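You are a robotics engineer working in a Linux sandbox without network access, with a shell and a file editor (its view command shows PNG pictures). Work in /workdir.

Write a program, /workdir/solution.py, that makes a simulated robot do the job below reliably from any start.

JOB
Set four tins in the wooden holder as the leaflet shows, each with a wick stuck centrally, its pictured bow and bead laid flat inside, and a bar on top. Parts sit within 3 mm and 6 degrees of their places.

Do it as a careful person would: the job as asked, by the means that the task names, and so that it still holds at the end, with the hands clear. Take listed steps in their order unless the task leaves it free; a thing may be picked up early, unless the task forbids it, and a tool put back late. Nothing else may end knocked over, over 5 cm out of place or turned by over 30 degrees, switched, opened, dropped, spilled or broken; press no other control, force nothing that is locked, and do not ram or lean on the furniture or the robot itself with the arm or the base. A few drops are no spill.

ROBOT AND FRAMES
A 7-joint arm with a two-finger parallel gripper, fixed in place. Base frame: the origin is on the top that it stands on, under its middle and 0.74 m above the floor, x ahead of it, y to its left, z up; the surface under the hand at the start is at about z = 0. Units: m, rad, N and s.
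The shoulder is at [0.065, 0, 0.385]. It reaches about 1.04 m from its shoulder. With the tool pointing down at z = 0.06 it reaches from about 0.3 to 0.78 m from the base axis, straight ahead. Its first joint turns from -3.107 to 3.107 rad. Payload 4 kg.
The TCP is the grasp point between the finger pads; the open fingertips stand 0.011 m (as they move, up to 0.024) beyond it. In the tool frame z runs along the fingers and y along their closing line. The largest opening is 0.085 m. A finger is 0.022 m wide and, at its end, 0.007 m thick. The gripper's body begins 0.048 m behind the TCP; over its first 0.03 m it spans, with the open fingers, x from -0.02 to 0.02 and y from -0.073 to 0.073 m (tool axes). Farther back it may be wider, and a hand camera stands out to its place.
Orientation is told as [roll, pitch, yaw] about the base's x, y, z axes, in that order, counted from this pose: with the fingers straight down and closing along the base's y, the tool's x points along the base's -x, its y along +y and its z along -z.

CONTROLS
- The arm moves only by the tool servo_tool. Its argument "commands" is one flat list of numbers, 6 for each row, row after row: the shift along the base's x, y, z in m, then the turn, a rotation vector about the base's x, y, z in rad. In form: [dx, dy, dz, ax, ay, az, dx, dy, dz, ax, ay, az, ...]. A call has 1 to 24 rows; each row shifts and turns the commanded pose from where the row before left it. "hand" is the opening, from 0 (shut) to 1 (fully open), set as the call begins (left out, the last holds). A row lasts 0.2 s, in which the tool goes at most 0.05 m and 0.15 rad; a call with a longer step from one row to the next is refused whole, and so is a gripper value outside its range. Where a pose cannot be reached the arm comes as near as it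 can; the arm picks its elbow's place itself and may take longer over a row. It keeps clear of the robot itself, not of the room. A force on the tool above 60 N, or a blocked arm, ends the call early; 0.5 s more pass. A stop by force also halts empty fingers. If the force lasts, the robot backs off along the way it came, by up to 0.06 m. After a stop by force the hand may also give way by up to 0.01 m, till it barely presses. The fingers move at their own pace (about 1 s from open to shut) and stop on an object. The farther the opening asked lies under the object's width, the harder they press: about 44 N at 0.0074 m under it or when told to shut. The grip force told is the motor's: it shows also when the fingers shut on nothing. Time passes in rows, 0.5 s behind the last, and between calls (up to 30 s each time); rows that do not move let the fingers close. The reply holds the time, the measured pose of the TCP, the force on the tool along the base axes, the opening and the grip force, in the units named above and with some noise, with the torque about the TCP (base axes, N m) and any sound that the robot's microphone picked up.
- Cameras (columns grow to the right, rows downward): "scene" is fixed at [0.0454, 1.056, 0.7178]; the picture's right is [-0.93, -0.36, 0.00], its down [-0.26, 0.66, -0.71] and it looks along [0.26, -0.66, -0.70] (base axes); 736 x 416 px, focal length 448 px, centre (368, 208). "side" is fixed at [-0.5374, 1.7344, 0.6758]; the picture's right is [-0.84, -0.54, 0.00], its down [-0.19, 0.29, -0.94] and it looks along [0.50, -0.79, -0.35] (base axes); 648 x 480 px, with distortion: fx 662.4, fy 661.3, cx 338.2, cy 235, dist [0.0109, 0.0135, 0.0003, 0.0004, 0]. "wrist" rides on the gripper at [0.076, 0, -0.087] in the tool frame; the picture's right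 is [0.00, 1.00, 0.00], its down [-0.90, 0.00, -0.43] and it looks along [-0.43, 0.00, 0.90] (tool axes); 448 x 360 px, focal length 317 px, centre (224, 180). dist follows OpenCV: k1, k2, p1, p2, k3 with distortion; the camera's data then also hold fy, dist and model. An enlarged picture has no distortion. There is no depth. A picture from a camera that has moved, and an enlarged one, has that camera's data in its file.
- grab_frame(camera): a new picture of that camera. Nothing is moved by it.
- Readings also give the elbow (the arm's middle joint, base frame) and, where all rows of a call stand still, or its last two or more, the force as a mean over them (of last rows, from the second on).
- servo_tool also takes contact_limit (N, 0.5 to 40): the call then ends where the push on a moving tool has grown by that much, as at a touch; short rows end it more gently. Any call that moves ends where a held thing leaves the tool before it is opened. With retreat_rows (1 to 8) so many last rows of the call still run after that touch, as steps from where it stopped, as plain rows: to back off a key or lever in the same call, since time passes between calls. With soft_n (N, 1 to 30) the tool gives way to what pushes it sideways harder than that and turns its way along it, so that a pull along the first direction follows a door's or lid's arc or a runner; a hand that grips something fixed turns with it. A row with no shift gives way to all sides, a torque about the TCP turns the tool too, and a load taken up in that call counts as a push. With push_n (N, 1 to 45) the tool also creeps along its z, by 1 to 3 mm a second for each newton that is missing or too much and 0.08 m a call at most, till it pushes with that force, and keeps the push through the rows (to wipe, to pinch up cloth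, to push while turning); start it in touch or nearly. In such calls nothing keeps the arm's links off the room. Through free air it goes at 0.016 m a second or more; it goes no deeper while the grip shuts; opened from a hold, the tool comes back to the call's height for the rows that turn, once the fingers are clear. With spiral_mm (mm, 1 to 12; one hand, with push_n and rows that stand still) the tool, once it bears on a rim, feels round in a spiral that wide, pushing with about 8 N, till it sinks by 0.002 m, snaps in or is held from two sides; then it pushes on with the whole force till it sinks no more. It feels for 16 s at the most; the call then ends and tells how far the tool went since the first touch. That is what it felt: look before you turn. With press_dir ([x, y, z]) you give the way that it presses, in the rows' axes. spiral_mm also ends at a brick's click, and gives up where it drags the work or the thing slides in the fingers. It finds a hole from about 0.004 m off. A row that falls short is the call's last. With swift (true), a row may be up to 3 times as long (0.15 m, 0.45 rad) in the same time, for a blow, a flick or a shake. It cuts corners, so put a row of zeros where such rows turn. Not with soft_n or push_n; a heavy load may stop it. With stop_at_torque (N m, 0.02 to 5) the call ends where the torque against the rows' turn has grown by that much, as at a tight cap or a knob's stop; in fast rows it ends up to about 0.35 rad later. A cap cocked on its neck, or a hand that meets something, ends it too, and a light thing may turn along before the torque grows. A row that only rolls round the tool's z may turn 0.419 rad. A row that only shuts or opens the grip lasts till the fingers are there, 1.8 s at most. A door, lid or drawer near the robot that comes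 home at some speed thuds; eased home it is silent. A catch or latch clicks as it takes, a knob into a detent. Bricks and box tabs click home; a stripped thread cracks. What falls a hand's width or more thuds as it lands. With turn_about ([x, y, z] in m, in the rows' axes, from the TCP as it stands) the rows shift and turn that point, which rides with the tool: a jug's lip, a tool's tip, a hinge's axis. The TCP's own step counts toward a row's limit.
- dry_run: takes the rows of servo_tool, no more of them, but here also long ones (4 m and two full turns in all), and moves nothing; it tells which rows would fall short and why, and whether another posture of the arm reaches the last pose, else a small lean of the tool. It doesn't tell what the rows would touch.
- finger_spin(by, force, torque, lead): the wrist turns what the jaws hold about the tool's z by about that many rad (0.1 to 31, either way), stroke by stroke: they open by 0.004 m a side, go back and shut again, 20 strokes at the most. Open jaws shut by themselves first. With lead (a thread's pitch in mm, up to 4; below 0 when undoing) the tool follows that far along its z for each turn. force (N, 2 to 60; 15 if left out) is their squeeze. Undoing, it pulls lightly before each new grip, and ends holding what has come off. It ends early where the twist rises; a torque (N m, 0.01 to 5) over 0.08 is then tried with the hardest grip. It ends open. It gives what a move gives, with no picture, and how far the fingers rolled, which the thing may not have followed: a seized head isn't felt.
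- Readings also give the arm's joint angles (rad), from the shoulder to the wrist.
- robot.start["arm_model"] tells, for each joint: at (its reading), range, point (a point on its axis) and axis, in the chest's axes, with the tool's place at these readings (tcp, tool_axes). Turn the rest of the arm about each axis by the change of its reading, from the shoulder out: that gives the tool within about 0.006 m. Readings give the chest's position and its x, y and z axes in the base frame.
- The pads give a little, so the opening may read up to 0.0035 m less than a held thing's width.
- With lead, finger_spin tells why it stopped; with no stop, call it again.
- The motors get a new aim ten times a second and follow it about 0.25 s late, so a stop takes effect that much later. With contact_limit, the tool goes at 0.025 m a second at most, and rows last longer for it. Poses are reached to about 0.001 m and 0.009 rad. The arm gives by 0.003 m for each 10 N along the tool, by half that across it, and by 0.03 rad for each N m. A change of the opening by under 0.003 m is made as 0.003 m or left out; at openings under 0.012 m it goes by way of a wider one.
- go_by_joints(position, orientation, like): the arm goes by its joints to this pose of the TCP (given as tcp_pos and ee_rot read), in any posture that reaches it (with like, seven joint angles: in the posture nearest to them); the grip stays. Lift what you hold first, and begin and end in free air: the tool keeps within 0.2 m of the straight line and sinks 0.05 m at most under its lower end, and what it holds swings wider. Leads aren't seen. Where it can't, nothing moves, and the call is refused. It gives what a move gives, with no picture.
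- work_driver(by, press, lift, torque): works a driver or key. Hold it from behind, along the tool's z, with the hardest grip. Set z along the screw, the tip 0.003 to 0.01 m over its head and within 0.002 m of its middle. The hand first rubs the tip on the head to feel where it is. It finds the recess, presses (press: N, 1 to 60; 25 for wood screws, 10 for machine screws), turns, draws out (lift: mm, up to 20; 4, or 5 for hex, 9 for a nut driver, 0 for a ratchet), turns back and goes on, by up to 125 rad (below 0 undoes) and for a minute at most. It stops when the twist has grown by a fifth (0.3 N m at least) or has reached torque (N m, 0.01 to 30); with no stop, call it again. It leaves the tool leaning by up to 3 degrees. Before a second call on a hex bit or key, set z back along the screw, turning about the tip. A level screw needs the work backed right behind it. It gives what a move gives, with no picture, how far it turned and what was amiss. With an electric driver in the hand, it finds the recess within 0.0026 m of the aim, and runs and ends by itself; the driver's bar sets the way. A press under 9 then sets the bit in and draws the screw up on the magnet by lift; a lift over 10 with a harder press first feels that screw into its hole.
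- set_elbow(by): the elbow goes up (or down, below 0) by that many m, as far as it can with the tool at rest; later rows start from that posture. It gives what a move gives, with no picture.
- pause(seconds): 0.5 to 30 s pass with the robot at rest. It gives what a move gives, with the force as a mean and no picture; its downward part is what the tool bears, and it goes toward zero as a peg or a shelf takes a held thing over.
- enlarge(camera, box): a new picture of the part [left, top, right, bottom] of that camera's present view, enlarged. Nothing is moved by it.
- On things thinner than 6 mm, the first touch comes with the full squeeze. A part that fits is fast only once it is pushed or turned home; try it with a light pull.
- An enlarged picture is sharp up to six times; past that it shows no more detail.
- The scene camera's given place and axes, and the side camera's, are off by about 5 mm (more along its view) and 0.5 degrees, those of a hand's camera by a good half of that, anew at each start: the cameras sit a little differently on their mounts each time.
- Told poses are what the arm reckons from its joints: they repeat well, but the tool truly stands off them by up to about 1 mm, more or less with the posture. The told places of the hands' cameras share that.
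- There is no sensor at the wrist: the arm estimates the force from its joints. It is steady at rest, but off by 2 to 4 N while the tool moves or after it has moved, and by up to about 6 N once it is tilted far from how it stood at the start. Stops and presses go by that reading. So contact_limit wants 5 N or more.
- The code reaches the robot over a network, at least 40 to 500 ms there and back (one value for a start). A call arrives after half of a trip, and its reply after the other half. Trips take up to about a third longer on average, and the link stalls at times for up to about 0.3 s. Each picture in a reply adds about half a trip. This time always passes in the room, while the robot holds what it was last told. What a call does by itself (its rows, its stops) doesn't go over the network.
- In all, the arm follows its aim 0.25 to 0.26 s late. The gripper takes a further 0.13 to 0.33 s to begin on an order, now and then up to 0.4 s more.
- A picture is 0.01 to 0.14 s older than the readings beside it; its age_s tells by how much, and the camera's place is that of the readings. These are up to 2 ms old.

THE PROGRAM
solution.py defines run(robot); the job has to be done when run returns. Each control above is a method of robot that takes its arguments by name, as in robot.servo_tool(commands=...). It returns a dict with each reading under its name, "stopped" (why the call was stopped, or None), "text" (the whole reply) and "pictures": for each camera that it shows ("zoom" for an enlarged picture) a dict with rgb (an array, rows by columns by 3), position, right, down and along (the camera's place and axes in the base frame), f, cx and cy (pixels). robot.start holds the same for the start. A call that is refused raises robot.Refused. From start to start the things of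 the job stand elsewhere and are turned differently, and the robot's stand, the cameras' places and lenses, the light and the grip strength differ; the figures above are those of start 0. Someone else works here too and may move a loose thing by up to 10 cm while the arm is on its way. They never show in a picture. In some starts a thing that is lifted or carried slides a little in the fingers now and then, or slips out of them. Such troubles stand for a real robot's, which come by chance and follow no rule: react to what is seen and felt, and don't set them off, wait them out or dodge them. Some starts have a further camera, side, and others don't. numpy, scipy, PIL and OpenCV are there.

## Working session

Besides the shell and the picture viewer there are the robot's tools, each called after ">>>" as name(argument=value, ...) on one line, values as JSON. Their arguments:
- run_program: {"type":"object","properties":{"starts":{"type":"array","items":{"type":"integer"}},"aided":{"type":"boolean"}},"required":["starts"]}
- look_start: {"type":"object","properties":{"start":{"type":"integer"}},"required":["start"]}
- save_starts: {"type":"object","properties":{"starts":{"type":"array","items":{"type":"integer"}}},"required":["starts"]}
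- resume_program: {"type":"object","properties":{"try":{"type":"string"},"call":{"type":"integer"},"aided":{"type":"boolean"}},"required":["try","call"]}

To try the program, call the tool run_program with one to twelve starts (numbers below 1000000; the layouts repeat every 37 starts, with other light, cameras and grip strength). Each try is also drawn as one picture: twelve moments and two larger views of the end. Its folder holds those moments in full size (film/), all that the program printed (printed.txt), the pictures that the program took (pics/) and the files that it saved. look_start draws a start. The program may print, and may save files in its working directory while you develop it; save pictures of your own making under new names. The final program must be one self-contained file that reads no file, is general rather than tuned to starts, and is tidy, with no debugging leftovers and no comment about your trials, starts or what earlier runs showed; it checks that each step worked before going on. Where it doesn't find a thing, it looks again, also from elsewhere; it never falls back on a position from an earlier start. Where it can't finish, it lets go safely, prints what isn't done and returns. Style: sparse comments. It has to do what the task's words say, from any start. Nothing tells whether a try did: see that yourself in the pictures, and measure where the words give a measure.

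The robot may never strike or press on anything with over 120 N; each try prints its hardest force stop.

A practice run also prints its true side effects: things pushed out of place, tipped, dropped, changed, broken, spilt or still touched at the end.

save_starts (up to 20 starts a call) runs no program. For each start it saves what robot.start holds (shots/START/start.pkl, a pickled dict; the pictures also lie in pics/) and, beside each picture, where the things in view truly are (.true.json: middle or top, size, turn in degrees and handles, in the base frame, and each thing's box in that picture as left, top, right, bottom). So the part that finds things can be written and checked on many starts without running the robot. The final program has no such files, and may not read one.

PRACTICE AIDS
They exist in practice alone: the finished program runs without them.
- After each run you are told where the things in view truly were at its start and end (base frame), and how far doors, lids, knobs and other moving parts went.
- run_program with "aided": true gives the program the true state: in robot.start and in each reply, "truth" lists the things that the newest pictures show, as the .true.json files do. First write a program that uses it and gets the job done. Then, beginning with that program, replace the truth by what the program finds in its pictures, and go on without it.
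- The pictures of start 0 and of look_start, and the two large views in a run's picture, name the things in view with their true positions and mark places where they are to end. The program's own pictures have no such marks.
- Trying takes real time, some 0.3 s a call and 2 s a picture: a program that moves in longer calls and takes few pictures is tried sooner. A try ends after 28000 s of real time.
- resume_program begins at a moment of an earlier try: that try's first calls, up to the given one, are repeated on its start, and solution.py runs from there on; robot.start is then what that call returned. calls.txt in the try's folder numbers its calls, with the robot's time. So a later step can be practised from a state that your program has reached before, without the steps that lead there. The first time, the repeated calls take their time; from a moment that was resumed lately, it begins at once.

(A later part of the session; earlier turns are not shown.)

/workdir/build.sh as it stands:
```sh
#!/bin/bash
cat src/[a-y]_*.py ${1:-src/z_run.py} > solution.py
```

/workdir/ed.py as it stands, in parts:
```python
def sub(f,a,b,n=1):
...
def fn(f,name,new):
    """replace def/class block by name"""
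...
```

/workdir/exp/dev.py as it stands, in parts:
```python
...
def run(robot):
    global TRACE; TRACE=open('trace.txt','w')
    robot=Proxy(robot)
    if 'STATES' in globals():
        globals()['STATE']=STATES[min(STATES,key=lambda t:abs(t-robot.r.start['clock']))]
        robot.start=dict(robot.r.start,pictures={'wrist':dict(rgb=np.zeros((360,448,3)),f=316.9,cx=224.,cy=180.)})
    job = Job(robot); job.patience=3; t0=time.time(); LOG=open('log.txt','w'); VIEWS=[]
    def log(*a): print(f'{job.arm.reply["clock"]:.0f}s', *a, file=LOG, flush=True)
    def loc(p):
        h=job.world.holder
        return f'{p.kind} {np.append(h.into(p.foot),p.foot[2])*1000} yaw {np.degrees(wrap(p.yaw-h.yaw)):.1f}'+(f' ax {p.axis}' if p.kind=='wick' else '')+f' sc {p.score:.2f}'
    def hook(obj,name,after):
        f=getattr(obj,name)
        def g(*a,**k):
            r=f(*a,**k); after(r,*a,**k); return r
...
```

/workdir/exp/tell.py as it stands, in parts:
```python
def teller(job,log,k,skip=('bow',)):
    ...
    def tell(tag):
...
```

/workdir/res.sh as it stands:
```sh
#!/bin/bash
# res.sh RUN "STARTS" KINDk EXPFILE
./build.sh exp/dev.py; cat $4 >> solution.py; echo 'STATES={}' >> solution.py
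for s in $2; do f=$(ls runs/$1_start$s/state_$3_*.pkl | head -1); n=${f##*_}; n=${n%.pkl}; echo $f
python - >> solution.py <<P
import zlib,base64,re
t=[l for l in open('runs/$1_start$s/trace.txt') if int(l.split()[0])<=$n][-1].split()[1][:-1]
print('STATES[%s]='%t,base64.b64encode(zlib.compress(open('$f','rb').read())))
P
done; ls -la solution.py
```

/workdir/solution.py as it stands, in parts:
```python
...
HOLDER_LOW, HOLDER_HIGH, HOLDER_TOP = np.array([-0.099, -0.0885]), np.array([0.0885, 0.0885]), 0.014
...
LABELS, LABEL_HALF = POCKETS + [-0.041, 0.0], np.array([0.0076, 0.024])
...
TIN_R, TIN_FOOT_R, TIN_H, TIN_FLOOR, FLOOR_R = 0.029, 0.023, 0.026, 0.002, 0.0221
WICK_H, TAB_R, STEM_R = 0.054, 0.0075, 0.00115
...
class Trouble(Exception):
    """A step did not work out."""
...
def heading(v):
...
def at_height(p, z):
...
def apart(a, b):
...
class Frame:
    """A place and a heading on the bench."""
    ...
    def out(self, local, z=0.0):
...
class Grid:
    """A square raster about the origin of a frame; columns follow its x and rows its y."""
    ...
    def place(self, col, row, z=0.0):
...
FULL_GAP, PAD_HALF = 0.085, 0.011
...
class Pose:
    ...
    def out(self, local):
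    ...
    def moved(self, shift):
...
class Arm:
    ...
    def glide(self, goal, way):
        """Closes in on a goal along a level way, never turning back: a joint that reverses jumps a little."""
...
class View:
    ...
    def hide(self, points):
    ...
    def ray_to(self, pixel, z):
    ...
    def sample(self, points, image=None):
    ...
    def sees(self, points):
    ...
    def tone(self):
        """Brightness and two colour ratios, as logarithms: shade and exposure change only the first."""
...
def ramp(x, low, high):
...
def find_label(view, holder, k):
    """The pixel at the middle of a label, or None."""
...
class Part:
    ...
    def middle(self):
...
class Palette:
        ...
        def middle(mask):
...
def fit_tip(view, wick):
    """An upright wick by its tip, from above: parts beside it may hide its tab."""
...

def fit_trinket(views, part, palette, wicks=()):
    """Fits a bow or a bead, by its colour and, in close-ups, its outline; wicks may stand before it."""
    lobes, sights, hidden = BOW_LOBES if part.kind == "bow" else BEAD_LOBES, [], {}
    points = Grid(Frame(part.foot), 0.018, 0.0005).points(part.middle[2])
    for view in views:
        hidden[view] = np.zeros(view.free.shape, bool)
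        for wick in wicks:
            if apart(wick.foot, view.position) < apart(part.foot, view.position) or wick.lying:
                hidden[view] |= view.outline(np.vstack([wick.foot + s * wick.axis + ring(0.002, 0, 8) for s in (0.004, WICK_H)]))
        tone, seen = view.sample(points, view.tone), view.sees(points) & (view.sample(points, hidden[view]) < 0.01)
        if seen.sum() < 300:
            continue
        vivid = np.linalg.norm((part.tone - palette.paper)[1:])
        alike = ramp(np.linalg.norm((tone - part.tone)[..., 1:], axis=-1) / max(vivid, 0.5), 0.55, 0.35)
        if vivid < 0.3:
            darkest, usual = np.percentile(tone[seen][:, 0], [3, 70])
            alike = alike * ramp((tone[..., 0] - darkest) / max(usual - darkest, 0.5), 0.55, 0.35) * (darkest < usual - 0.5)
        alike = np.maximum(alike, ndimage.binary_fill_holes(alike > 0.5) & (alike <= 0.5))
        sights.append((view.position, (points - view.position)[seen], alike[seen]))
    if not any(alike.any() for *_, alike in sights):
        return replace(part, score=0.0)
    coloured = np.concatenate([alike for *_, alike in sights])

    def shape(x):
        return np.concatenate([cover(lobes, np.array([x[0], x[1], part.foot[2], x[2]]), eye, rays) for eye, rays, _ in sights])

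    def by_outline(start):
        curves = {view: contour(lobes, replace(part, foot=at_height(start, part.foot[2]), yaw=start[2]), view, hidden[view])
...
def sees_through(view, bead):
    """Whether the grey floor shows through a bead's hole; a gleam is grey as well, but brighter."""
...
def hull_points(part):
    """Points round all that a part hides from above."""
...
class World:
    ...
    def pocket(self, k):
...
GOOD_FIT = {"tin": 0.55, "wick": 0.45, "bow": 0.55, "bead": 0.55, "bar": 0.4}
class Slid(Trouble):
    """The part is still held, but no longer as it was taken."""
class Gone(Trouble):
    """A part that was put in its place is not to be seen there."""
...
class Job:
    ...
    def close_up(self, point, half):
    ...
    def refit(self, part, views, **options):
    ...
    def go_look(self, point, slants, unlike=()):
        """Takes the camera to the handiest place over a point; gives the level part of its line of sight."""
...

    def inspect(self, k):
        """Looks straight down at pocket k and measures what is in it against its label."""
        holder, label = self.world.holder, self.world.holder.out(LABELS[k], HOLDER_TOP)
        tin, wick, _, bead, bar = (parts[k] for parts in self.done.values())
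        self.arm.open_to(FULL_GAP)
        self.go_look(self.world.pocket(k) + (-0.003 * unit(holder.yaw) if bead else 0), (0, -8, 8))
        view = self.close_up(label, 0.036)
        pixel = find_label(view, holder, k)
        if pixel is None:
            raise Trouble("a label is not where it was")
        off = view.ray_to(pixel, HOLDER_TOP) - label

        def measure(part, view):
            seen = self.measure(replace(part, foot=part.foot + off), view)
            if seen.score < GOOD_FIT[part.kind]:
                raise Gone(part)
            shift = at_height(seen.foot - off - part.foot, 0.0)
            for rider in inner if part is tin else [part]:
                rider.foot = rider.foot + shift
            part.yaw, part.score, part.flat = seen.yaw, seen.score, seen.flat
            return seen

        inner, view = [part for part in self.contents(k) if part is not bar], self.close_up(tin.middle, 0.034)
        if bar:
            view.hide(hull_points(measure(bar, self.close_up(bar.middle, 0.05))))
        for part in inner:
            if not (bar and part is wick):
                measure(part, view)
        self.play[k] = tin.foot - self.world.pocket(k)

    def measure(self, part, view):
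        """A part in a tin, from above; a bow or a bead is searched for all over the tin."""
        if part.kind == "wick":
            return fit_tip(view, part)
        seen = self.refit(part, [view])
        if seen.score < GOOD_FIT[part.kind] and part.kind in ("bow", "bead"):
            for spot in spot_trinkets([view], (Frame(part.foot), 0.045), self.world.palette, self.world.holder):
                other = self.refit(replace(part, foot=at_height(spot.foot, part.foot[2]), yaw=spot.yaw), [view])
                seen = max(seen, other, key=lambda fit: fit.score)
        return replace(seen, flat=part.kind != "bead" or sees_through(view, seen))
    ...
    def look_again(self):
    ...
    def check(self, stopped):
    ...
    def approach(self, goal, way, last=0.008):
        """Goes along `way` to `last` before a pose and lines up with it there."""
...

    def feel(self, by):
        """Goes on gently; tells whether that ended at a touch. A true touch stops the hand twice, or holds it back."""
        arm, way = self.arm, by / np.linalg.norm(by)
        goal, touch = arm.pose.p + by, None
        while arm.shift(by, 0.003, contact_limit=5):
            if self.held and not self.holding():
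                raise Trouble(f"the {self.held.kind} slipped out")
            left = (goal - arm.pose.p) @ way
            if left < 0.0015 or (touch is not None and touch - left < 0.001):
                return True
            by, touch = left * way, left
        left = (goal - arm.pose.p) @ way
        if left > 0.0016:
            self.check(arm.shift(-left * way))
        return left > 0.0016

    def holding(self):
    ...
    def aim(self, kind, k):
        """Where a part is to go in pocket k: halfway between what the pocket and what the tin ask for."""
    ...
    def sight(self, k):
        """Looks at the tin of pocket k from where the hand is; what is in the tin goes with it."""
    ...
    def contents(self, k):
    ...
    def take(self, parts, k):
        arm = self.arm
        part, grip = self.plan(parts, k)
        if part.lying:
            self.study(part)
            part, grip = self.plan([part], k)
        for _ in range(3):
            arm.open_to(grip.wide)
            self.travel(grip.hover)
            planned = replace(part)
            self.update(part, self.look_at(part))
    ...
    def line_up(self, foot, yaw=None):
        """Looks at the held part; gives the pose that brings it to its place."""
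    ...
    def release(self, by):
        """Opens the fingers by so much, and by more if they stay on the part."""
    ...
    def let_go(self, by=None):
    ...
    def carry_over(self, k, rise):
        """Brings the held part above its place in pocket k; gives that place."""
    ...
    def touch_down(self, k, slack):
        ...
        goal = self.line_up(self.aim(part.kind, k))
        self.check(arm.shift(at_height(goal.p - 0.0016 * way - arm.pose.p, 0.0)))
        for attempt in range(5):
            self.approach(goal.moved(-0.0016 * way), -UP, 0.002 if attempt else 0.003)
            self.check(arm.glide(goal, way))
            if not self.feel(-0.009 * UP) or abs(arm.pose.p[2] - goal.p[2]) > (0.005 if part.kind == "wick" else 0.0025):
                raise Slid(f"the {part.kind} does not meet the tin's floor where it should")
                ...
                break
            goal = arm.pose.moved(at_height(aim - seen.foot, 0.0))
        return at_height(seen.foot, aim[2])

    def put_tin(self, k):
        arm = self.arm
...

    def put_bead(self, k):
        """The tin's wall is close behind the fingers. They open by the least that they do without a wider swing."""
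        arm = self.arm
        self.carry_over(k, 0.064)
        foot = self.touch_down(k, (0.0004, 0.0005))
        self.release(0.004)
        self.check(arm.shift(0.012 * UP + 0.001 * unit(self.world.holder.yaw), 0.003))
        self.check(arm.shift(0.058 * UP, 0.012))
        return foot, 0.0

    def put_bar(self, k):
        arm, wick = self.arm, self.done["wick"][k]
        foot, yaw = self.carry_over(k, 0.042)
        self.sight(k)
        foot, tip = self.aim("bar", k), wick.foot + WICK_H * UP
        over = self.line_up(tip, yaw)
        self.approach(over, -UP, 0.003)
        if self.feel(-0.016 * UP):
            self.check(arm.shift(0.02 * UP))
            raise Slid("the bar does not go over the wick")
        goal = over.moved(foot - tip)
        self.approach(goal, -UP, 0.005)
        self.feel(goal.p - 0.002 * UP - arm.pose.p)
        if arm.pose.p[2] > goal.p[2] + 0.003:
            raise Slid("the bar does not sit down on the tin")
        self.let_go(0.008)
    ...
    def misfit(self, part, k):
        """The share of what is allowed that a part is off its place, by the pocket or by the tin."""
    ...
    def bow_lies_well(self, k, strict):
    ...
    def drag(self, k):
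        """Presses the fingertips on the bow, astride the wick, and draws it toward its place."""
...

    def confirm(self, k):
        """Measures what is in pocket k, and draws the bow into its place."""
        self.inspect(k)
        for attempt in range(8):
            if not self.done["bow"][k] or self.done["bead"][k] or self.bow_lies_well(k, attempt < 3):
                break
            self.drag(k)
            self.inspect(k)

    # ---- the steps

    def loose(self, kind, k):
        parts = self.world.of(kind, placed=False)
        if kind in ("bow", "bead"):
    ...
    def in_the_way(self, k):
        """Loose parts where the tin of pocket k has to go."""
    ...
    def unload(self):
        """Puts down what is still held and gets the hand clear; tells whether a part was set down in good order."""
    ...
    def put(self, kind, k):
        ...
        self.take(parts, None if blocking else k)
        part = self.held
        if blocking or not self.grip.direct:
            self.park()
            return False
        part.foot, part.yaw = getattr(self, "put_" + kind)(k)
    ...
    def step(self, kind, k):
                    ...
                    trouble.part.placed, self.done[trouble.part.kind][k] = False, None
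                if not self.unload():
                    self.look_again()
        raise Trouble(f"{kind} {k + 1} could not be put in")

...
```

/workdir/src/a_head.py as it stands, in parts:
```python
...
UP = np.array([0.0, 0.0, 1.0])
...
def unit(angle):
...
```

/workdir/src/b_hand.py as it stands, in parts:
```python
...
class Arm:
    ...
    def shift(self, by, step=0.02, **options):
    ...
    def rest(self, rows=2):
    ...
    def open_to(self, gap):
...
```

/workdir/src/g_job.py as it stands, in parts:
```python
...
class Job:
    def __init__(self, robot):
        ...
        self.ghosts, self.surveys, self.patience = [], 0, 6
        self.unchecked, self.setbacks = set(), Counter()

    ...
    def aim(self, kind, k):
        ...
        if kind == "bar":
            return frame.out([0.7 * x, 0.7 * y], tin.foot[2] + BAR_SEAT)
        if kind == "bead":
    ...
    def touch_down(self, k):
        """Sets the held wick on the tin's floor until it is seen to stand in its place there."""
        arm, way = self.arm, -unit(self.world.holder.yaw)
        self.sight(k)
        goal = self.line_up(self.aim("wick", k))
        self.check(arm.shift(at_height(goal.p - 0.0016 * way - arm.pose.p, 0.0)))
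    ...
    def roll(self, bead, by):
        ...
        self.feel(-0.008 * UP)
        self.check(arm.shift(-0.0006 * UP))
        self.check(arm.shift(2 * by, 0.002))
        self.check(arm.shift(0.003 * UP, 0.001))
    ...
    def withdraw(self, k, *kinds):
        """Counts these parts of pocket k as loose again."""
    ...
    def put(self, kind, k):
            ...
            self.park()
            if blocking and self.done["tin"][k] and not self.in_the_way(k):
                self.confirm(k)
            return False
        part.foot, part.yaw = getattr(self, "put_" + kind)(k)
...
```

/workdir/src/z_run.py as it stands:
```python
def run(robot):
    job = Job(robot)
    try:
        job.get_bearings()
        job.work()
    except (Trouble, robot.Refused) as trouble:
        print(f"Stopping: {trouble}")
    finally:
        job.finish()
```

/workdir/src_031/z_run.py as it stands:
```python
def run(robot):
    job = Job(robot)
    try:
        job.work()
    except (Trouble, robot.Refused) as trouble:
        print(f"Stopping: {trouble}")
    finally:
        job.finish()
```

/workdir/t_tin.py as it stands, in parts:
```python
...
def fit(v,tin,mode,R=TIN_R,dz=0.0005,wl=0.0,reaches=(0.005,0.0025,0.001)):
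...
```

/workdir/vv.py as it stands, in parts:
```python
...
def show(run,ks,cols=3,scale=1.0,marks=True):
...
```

>>> resume_program(try="067_start8", call=611, aided=true)

```text
start 8: the program ran to its end; ended at 1025 s after 37 calls; force stops 0; side effects: none; picture: runs/068_start8/film.png
truly, at the start (base frame, m): unwicked tin middle [0.254, 0.603, 0.013], turned -131.0 degrees; tabbed wick middle [0.392, 0.157, 0.027], turned -174.0 degrees; puffy black bow middle [0.301, 0.297, 0.008], turned -80.0 degrees; large yellow bead middle [0.259, 0.251, 0.011], turned -90.0 degrees; wick bar middle [0.348, 0.697, 0.006], turned 59.0 degrees; unwicked tin middle [0.11, 0.715, 0.013], turned -75.0 degrees; tabbed wick middle [0.392, 0.201, 0.027], turned -155.0 degrees; puffy red bow middle [0.217, 0.297, 0.008], turned -105.0 degrees; large green bead middle [0.343, 0.251, 0.011], turned -90.0 degrees; wick bar middle [0.444, 0.787, 0.006], turned -129.0 degrees; unwicked tin middle [0.119, 0.549, 0.013], turned 149.0 degrees; tabbed wick middle [0.161, 0.442, 0.027], turned 16.0 degrees; puffy blue bow middle [0.343, 0.297, 0.008], turned -90.0 degrees; large pink bead middle [0.217, 0.251, 0.011], turned -90.0 degrees; wick bar middle [0.358, 0.611, 0.006], turned -147.0 degrees; unwicked tin middle [0.263, 0.75, 0.013], turned 60.0 degrees
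truly, at the end (base frame, m): unwicked tin middle [0.24, 0.493, 0.019], turned -130.0 degrees; tabbed wick middle [0.238, 0.493, 0.035], turned -114.0 degrees; puffy black bow middle [0.343, 0.493, 0.013], turned -90.0 degrees; large yellow bead middle [0.259, 0.251, 0.011], turned -90.0 degrees; wick bar middle [0.348, 0.697, 0.006], turned 59.0 degrees; unwicked tin middle [0.332, 0.494, 0.019], turned -105.0 degrees; tabbed wick middle [0.329, 0.407, 0.035], turned -104.0 degrees; puffy red bow middle [0.343, 0.407, 0.013], turned -90.0 degrees; large green bead middle [0.343, 0.251, 0.011], turned -90.0 degrees; wick bar middle [0.444, 0.787, 0.006], turned -129.0 degrees; unwicked tin middle [0.331, 0.407, 0.019], turned 113.0 degrees; tabbed wick middle [0.33, 0.493, 0.035], turned 21.0 degrees; puffy blue bow middle [0.251, 0.493, 0.013], turned -90.0 degrees; large pink bead middle [0.227, 0.488, 0.015], turned -156.0 degrees; wick bar middle [0.358, 0.611, 0.006], turned -147.0 degrees; unwicked tin middle [0.24, 0.406, 0.019], turned 45.0 degrees
Not done: bead 1, bead 2, bead 3, bead 4, bar 1, bar 2, bar 3, bar 4
real 24
```

```bash
cd /workdir && ./last " W " 400; python -c "
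from vv import *
show('runs/068_start8',[1,3,4,5,6,7,8,10,11],cols=3,marks=False)"
```

```text
runs/068_start8
992s W start [-2.8 0.5 63.8] F [ 1. -2. 2.] tin [-0. 0.6 19. ] y-130 wick [-3. 0.6 35. ] y-114 bead [-15. 0.6 16. ] y-145
992s W {'name': 'unwicked tin', 'centre': [0.24, 0.493, 0.019], 'size': [0.057, 0.057, 0.026], 'yaw': -130.0, 'tilt': 0, 'foot_top_z': [0.006, 0.032]}
995s W a [-2.9 0.7 60.7] F [ 1. -1. 1.] tin [-0. 0.6 19. ] y-130 wick [-3. 0.6 35. ] y-114 bead [-15. 0.6 16. ] y-145
997s W 0 [-3. 0.6 60.6] F [ 1. -1. 1.] tin [-0. 0.6 19. ] y-130 wick [-3. 0.6 35. ] y-114 bead [-15. 0.6 16. ] y-145
1000s W 1 [-2.8 0.9 59.6] F [-0. -1. 1.] tin [-0. 0.6 19. ] y-130 wick [-3. 0.6 35. ] y-114 bead [-15. 0.6 16. ] y-145
1003s W 2 [-2.8 0.8 59.5] F [-0. -1. 1.] tin [-0. 0.6 19. ] y-130 wick [-3. 0.6 35. ] y-114 bead [-15. 0.6 16. ] y-145
1005s W 3 [-3. 0.8 58.4] F [-0. -3. 2.] tin [-0. 0.6 19. ] y-130 wick [-3. 0.6 35. ] y-114 bead [-15. 0.6 16. ] y-145
1008s W 4 [-3. 0.7 58.4] F [-0. -3. 2.] tin [-0. 0.6 19. ] y-130 wick [-3. 0.6 35. ] y-114 bead [-15. 0.6 16. ] y-145
1011s W 5 [-3. 0.8 57.7] F [-0. -3. 4.] tin [-1. 0.6 19. ] y-130 wick [-3. 0.6 35. ] y-114 bead [-13. -5.4 15. ] t38 y-156
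1013s W 6 [-3. 0.8 57.7] F [-0. -3. 4.] tin [-1. 0.6 19. ] y-130 wick [-3. 0.6 35. ] y-114 bead [-13. -5.4 15. ] t38 y-156
1016s W 7 [-2.9 1. 57.7] F [-0. -3. 5.] tin [-0. 0.6 19. ] y-130 wick [-3. 0.6 35. ] y-114 bead [-13. -4.4 15. ] t38 y-156
1018s W 8 [-2.9 1. 57.7] F [-0. -3. 5.] tin [-0. 0.6 19. ] y-130 wick [-3. 0.6 35. ] y-114 bead [-13. -4.4 15. ] t38 y-156
1021s W open [-3. 0.5 56.3] F [-1. -2. 3.] tin [-0. 0.6 19. ] y-130 wick [-2. 0.6 35. ] y-114 bead [-13. -4.4 15. ] t38 y-156
```

View /workdir/pics/m.png

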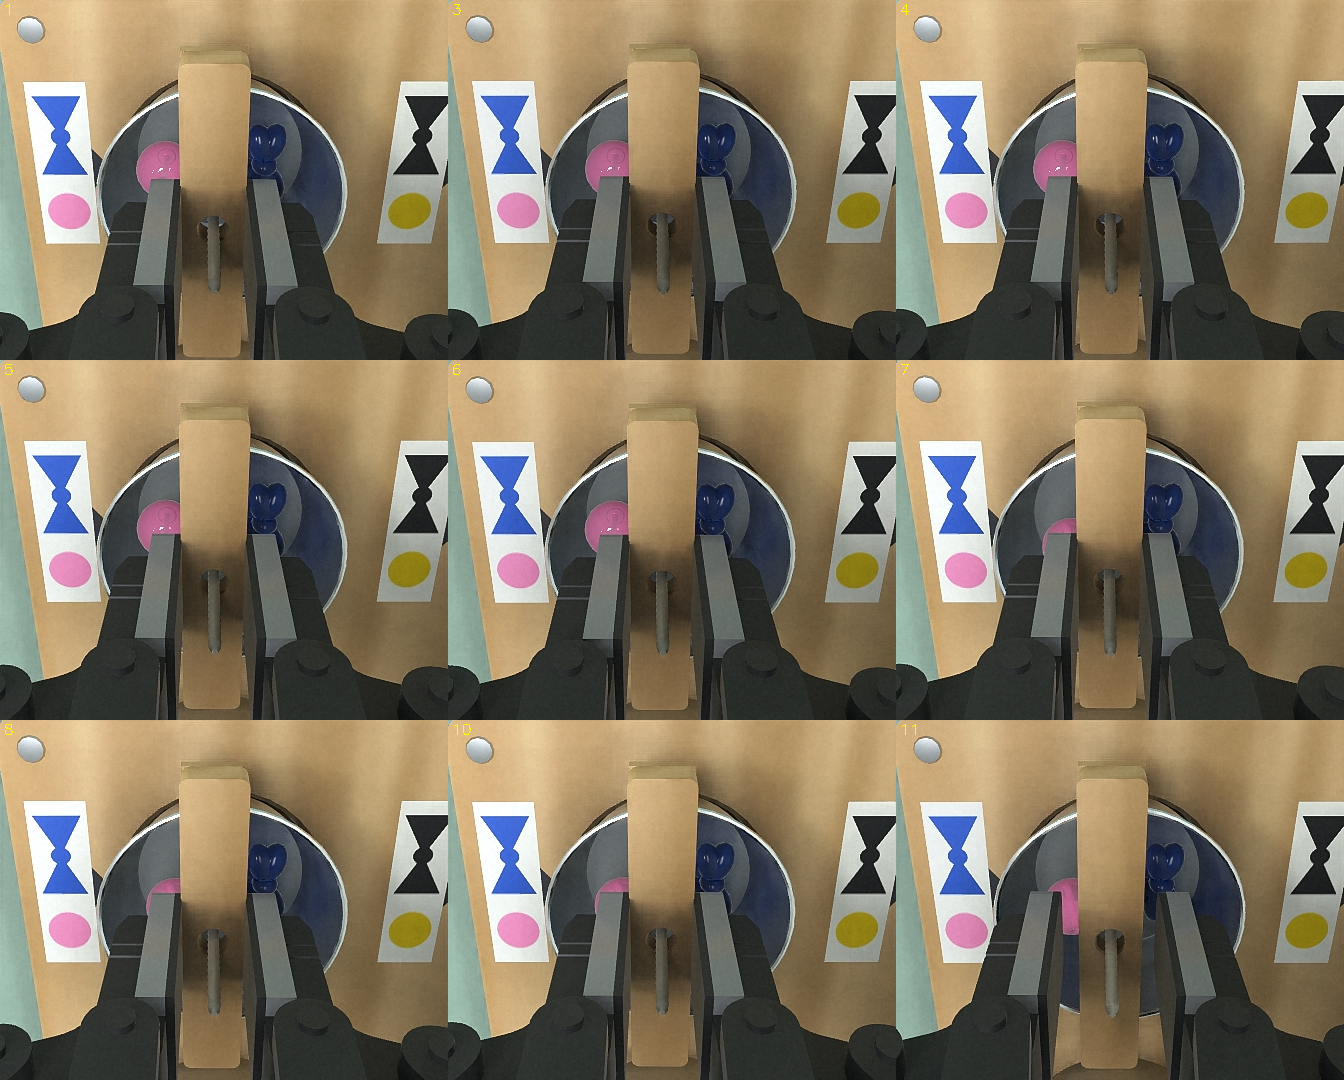

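```bash
cd /workdir && cat exp/tell.py > exp/b2.py; cat >> exp/b2.py <<'E'
def experiment(job,log):
    arm=job.arm; tell=teller(job,log,0,('bow','wick')); 
    arm.shift(-0.0042*UP,0.001); arm.rest(2); tell('a'); arm.open_to(0.018); arm.rest(1); tell('open'); home=arm.pose
    for dz,dy in ((0.001,0),(0.002,0),(0.003,0),(0.005,0),(0.003,0.001),(0.003,-0.001),(0.003,0.002),(0.003,-0.002),(0.008,0)):
        arm.open_to(0.011); arm.rest(1); tell('grip'); arm.shift(dz*UP,0.001); arm.shift(dy*unit(job.holder.yaw+np.pi/2)); arm.rest(1)
        arm.open_to(0.018); arm.rest(1); tell((dz,dy)); arm.shift(home.p-arm.pose.p)
    arm.shift(0.06*UP)
E
./res.sh 043 "8" bead0 exp/b2.py
```

```text
runs/043_start8/state_bead0_565.pkl
-rw-r--r-- 1 agent agent 611078 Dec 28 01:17 solution.py
```

>>> resume_program(try="067_start8", call=611, aided=true)

```text
start 8: the program ran to its end; ended at 1097 s after 100 calls; force stops 0; side effects: none; picture: runs/069_start8/film.png
truly, at the start (base frame, m): unwicked tin middle [0.254, 0.603, 0.013], turned -131.0 degrees; tabbed wick middle [0.392, 0.157, 0.027], turned -174.0 degrees; puffy black bow middle [0.301, 0.297, 0.008], turned -80.0 degrees; large yellow bead middle [0.259, 0.251, 0.011], turned -90.0 degrees; wick bar middle [0.348, 0.697, 0.006], turned 59.0 degrees; unwicked tin middle [0.11, 0.715, 0.013], turned -75.0 degrees; tabbed wick middle [0.392, 0.201, 0.027], turned -155.0 degrees; puffy red bow middle [0.217, 0.297, 0.008], turned -105.0 degrees; large green bead middle [0.343, 0.251, 0.011], turned -90.0 degrees; wick bar middle [0.444, 0.787, 0.006], turned -129.0 degrees; unwicked tin middle [0.119, 0.549, 0.013], turned 149.0 degrees; tabbed wick middle [0.161, 0.442, 0.027], turned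 16.0 degrees; puffy blue bow middle [0.343, 0.297, 0.008], turned -90.0 degrees; large pink bead middle [0.217, 0.251, 0.011], turned -90.0 degrees; wick bar middle [0.358, 0.611, 0.006], turned -147.0 degrees; unwicked tin middle [0.263, 0.75, 0.013], turned 60.0 degrees
truly, at the end (base frame, m): unwicked tin middle [0.239, 0.494, 0.019], turned -131.0 degrees; tabbed wick middle [0.237, 0.493, 0.035], turned -114.0 degrees; puffy black bow middle [0.343, 0.493, 0.013], turned -90.0 degrees; large yellow bead middle [0.259, 0.251, 0.011], turned -90.0 degrees; wick bar middle [0.348, 0.697, 0.006], turned 59.0 degrees; unwicked tin middle [0.332, 0.494, 0.019], turned -105.0 degrees; tabbed wick middle [0.329, 0.407, 0.035], turned -104.0 degrees; puffy red bow middle [0.343, 0.407, 0.013], turned -90.0 degrees; wick bar middle [0.444, 0.787, 0.006], turned -129.0 degrees; unwicked tin middle [0.331, 0.407, 0.019], turned 113.0 degrees; tabbed wick middle [0.33, 0.493, 0.035], turned 21.0 degrees; puffy blue bow middle [0.25, 0.494, 0.013], turned -91.0 degrees; large pink bead middle [0.227, 0.488, 0.016], turned -159.0 degrees; wick bar middle [0.358, 0.611, 0.006], turned -147.0 degrees; unwicked tin middle [0.24, 0.406, 0.019], turned 45.0 degrees; tabbed wick middle [0.238, 0.406, 0.035], turned -162.0 degrees
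Not done: bead 1, bead 2, bead 3, bead 4, bar 1, bar 2, bar 3, bar 4
real 76
```

```bash
cd /workdir && ./last " W " 400
```

```text
runs/069_start8
995s W a [-2.9 0.9 60. ] F [ 1. -2. 0.] tin [-0. 0.6 19. ] y-130 bead [-15. 0.6 16. ] y-145
998s W open [-2.9 0.9 59.9] F [ 1. -2. 0.] tin [-0. 0.6 19. ] y-130 bead [-15. 0.6 16. ] y-145
1001s W grip [-2.9 0.9 59.9] F [ 1. -2. 0.] tin [-0. 0.6 19. ] y-130 bead [-15. 0.6 16. ] y-145
1007s W (0.001, 0) [-3. 0.8 60.9] F [ 1. -2. 2.] tin [-0. 0.6 19. ] y-130 bead [-15. 0.6 16. ] y-145
1011s W grip [-3. 0.8 59.7] F [-1. -1. 1.] tin [-0. 0.6 19. ] y-130 bead [-15. 0.6 16. ] y-145
1017s W (0.002, 0) [-3. 0.9 61.6] F [-0. -4. 0.] tin [-1. 0.6 19. ] y-130 bead [-15. 0.6 16. ] y-145
1021s W grip [-2.1 0.8 60.3] F [-2. -3. -1.] tin [-1. 0.6 19. ] y-130 bead [-15. 0.6 16. ] y-145
1027s W (0.003, 0) [-2. 1. 63.2] F [-1. -0. -0.] tin [-1. 0.6 19. ] y-130 bead [-15. 0.6 16. ] y-145
1031s W grip [-3.6 0.9 60.1] F [-1. -3. -0.] tin [-1. 0.6 19. ] y-131 bead [-15. 0.6 16. ] y-145
1038s W (0.005, 0) [-3.5 1. 64.5] F [-1. -1. -2.] tin [-0. 0.6 19. ] y-131 bead [-15. 0.6 16. ] y-145
1042s W grip [-2.7 0.5 60.5] F [-1. -0. 0.] tin [-1. 0.6 19. ] y-131 bead [-15. 0.6 16. ] y-145
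1048s W (0.003, 0.001) [-3. 2. 63.7] F [-2. -1. -1.] tin [-1. 1.6 19. ] y-131 bead [-13. -4.4 16. ] t33 y-159
1052s W grip [-2.5 0.8 59.7] F [ 2. -3. -2.] tin [-1. 1.6 19. ] y-131 bead [-13. -4.4 16. ] t32 y-159
1059s W (0.003, -0.001) [-2.3 -0.6 62.6] F [-3. -3. -1.] tin [-1. 1.6 19. ] y-131 bead [-13. -4.4 16. ] t32 y-159
1063s W grip [-3. 0.7 60.3] F [-2. -3. 0.] tin [-1. 1.6 19. ] y-131 bead [-13. -4.4 16. ] t32 y-159
1070s W (0.003, 0.002) [-3.1 2.8 63.7] F [-0. -4. -2.] tin [-1. 1.6 19. ] y-131 bead [-13. -4.4 16. ] t32 y-159
1073s W grip [-3.1 1.1 59.5] F [-2. -2. -1.] tin [-1. 1.6 19. ] y-131 bead [-13. -4.4 16. ] t32 y-159
1080s W (0.003, -0.002) [-3.4 -0.8 62.4] F [-0. -2. 1.] tin [-1. 1.6 19. ] y-131 bead [-13. -4.4 16. ] t32 y-159
1083s W grip [-2.2 0.5 60.4] F [ 1. -2. -0.] tin [-1. 1.6 19. ] y-131 bead [-13. -4.4 16. ] t32 y-159
1091s W (0.008, 0) [-2.1 0.6 68.6] F [-1. -3. -1.] tin [-1. 1.6 19. ] y-131 bead [-13. -4.4 16. ] t32 y-159
```

```bash
cd /workdir && python - <<'E'
from ed import *
fn('g_job','put_bar','''
    def put_bar(self, k):
        """The least push on the tin would set its bead rolling, so the bar is let go just above the rim."""
        arm, wick = self.arm, self.done["wick"][k]
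        _, yaw = self.carry_over(k, 0.042)
        self.sight(k)
        foot = self.aim("bar", k)
        goal = self.line_up(foot + 0.0022 * UP, yaw)
        self.close_in(goal.moved((wick.foot[2] + WICK_H + 0.001 - foot[2]) * UP))
        if self.feel((goal.p[2] - arm.pose.p[2]) * UP) and arm.pose.p[2] > goal.p[2] + 0.003:
            self.check(arm.shift(0.035 * UP))
            raise Slid("the bar does not go over the wick")
        self.let_go(0.004)
        return foot, yaw
''')
fn('g_job','put_bead','''
    def put_bead(self, k):
        """The fingers stay just above the bow. With the tin's wall close behind them, they open by the least they can."""
        arm = self.arm
        self.carry_over(k, 0.064)
        self.sight(k)
        foot = self.aim("bead", k)
        self.close_in(self.line_up(foot + 0.0034 * UP))
        if not self.holding():
            raise Trouble("the bead slipped out")
        self.release(0.004)
        self.check(arm.shift(0.012 * UP + 0.001 * unit(self.world.holder.yaw), 0.003))
        self.check(arm.shift(0.058 * UP, 0.012))
        return foot, 0.0
''')
sub('g_job','''    def feel(self, by):''','''    def close_in(self, goal):
        """Goes down beside a pose and then sideways into it, to be exact along the holder's x."""
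        arm, way = self.arm, -unit(self.world.holder.yaw)
        self.check(arm.shift(at_height(goal.p - 0.0016 * way - arm.pose.p, 0.0)))
        self.approach(goal.moved(-0.0016 * way), -UP, 0.0)
        self.check(arm.glide(goal, way))

    def feel(self, by):''')
sub('g_job','''        self.check(arm.shift(at_height(goal.p - 0.0016 * way - arm.pose.p, 0.0)))
        for attempt in range(5):
            self.approach(goal.moved(-0.0016 * way), -UP, 0.002 if attempt else 0.003)
            self.check(arm.glide(goal, way))
''','''        for attempt in range(5):
            self.close_in(goal.moved(0.003 * UP))
''')
sub('g_job','''        arm, way = self.arm, -unit(self.world.holder.yaw)
        self.sight(k)
        goal = self.line_up(self.aim("wick", k))''','''        arm = self.arm
        self.sight(k)
        goal = self.line_up(self.aim("wick", k))''')
sub('g_job','''            goal = arm.pose.moved(at_height(aim - seen.foot, 0.0))
''','''            goal = arm.pose.moved(at_height(aim - seen.foot, 0.0))
            if attempt < 4:
                self.check(arm.shift(0.002 * UP))
''')
sub('g_job','frame.out([0.7 * x, 0.7 * y]','frame.out([0.8 * x, y]')
sub('d_find','''def fit_trinket(views''','''def coloured_like(part, tone, seen, palette):
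    """How well each tone matches a bow's or a bead's, from 0 to 1; a black one stands out only by being dark."""
    vivid = np.linalg.norm((part.tone - palette.paper)[1:])
    alike = ramp(np.linalg.norm((tone - part.tone)[..., 1:], axis=-1) / max(vivid, 0.5), 0.55, 0.35)
    if vivid < 0.3:
        darkest, usual = np.percentile(tone[seen][:, 0], [3, 70])
        alike = alike * ramp((tone[..., 0] - darkest) / max(usual - darkest, 0.5), 0.55, 0.35) * (darkest < usual - 0.5)
    return np.maximum(alike, ndimage.binary_fill_holes(alike > 0.5) & (alike <= 0.5))


def spot_in_tin(view, tin, part, palette):
    """The part, moved to the largest patch of its colour in a tin."""
    grid = Grid(Frame(tin.foot), 0.024, 0.0005)
    points, within = grid.points(part.middle[2]), np.linalg.norm(grid.local, axis=-1) < FLOOR_R
    alike = coloured_like(part, view.sample(points, view.tone), within, palette) * within * view.sees(points)
    blobs, count = ndimage.label(ndimage.binary_opening(alike > 0.5, np.ones((5, 5))))
    if not count:
        return part
    cells = np.argwhere(blobs == 1 + np.bincount(blobs.ravel())[1:].argmax())[:, ::-1]
    return replace(part, foot=grid.place(*cells.mean(0), part.foot[2]), yaw=heading(np.linalg.eigh(np.cov(cells.T))[1][:, 0]))


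def fit_trinket(views''')
sub('d_find','''        vivid = np.linalg.norm((part.tone - palette.paper)[1:])
        alike = ramp(np.linalg.norm((tone - part.tone)[..., 1:], axis=-1) / max(vivid, 0.5), 0.55, 0.35)
        if vivid < 0.3:
            darkest, usual = np.percentile(tone[seen][:, 0], [3, 70])
            alike = alike * ramp((tone[..., 0] - darkest) / max(usual - darkest, 0.5), 0.55, 0.35) * (darkest < usual - 0.5)
        alike = np.maximum(alike, ndimage.binary_fill_holes(alike > 0.5) & (alike <= 0.5))
        sights.append((view.position, (points - view.position)[seen], alike[seen]))
''','''        sights.append((view.position, (points - view.position)[seen], coloured_like(part, tone, seen, palette)[seen]))
''')
fn('g_job','inspect','''
    def inspect(self, k):
        """Looks straight down at pocket k and measures what is in it against its label."""
        holder, tin, label = self.world.holder, self.done["tin"][k], self.world.holder.out(LABELS[k], HOLDER_TOP)
        self.arm.open_to(FULL_GAP)
        self.go_look(self.world.pocket(k) - 0.003 * unit(holder.yaw) * bool(self.done["bow"][k]), (0, -8, 8))
        view = self.close_up(label, 0.036)
        pixel = find_label(view, holder, k)
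        if pixel is None:
            raise Trouble("a label is not where it was")
        off, view = view.ray_to(pixel, HOLDER_TOP) - label, self.close_up(tin.middle, 0.034)
        for kind in ("bar", "tin", "wick", "bow", "bead"):
            part, covered = self.done[kind][k] or self.stray(kind, k), self.done["bar"][k] is not None
            if not part or (covered and kind == "wick"):
                continue
            seen = self.measure(replace(part, foot=part.foot + off), self.close_up(part.middle, 0.05) if kind == "bar" else view, tin)
            if seen.score < GOOD_FIT[kind]:
                if part.placed and not (covered and kind in ("bow", "bead")):
                    raise Gone(part)
                part.flat = False
                continue
            if not part.placed:
                self.world.parts = [p for p in self.world.parts if p.kind != kind or apart(p.foot, seen.foot) > 0.012] + [part]
                part.placed, self.done[kind][k] = True, part
            shift = at_height(seen.foot - off - part.foot, 0.0)
            for rider in [p for p in self.contents(k) if p.kind != "bar"] if part is tin else [part]:
                rider.foot = rider.foot + shift
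            part.yaw, part.score, part.flat = seen.yaw, seen.score, seen.flat
            if kind == "bar":
                view.hide(hull_points(seen))
        self.play[k] = tin.foot - self.world.pocket(k)

    def stray(self, kind, k):
        """A part that was lost sight of on its way to or from pocket k, as it would lie there."""
        part = self.fetched.get((kind, k))
        if not part or part in self.world.parts or kind == "wick" or not self.done["wick"][k]:
            return None
        return replace(part, foot=self.aim(kind, k), yaw=self.world.holder.yaw + np.pi / 2 * (kind == "bar"), placed=False)
''')
fn('g_job','measure','''
    def measure(self, part, view, tin):
        """A part of a pocket, from above; a bow or a bead is searched for all over the tin."""
        if part.kind == "wick":
            return fit_tip(view, part)
        seen = self.refit(part, [view])
        if seen.score < 0.75 and part.kind in ("bow", "bead"):
            seen = max(seen, self.refit(spot_in_tin(view, tin, part, self.world.palette), [view]), key=lambda fit: fit.score)
        return replace(seen, flat=part.kind != "bead" or sees_through(view, seen))
''')
fn('g_job','confirm','''
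    def confirm(self, k):
        """Measures what is in pocket k. A bow is drawn into its place; a bead or a bar that is amiss is done anew."""
        self.inspect(k)
        bow, bead, bar = (self.done[kind][k] for kind in ("bow", "bead", "bar"))
        if any(part and self.misfit(part, k) > most for part, most in ((bow, 1.0), (bead, 0.97), (bar, 0.95))):
            self.withdraw(k, "bar" if bar else "bead")
        for attempt in range(8):
            if not bow or bead or bar or self.bow_lies_well(k, attempt < 3):
                break
            self.drag(k)
            self.inspect(k)
''')
sub('g_job','''        part = self.held
        if not ready or not self.grip.direct:''','''        part = self.held
        if part.kind == kind:
            self.fetched[kind, k] = part
        if not ready or not self.grip.direct:''')
sub('g_job','''            if blocking and self.done["tin"][k] and not self.in_the_way(k):
                self.confirm(k)
''','''            if blocking and self.done["tin"][k]:
                self.unchecked.add(k)
''')
sub('g_job','''            if not self.unload():
                self.look_again()
''','''            if self.done["tin"][k]:
                self.unchecked.add(k)
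            if not self.unload():
                self.look_again()
''')
sub('g_job','self.unchecked, self.setbacks = set(), Counter()','self.fetched, self.unchecked, self.setbacks = {}, set(), Counter()')
sub('g_job','''        self.check(arm.shift(-0.0006 * UP))
        self.check(arm.shift(2 * by, 0.002))''','''        self.check(arm.shift(-0.0006 * UP))
        self.check(arm.shift(2 * by, 0.002))''')
E
./build.sh exp/dev.py; sed -i 's/job.patience=3/job.patience=4/' exp/dev.py; ./build.sh exp/dev.py; python -m pyflakes solution.py 2>/dev/null | head
```

```text
(no output)
```

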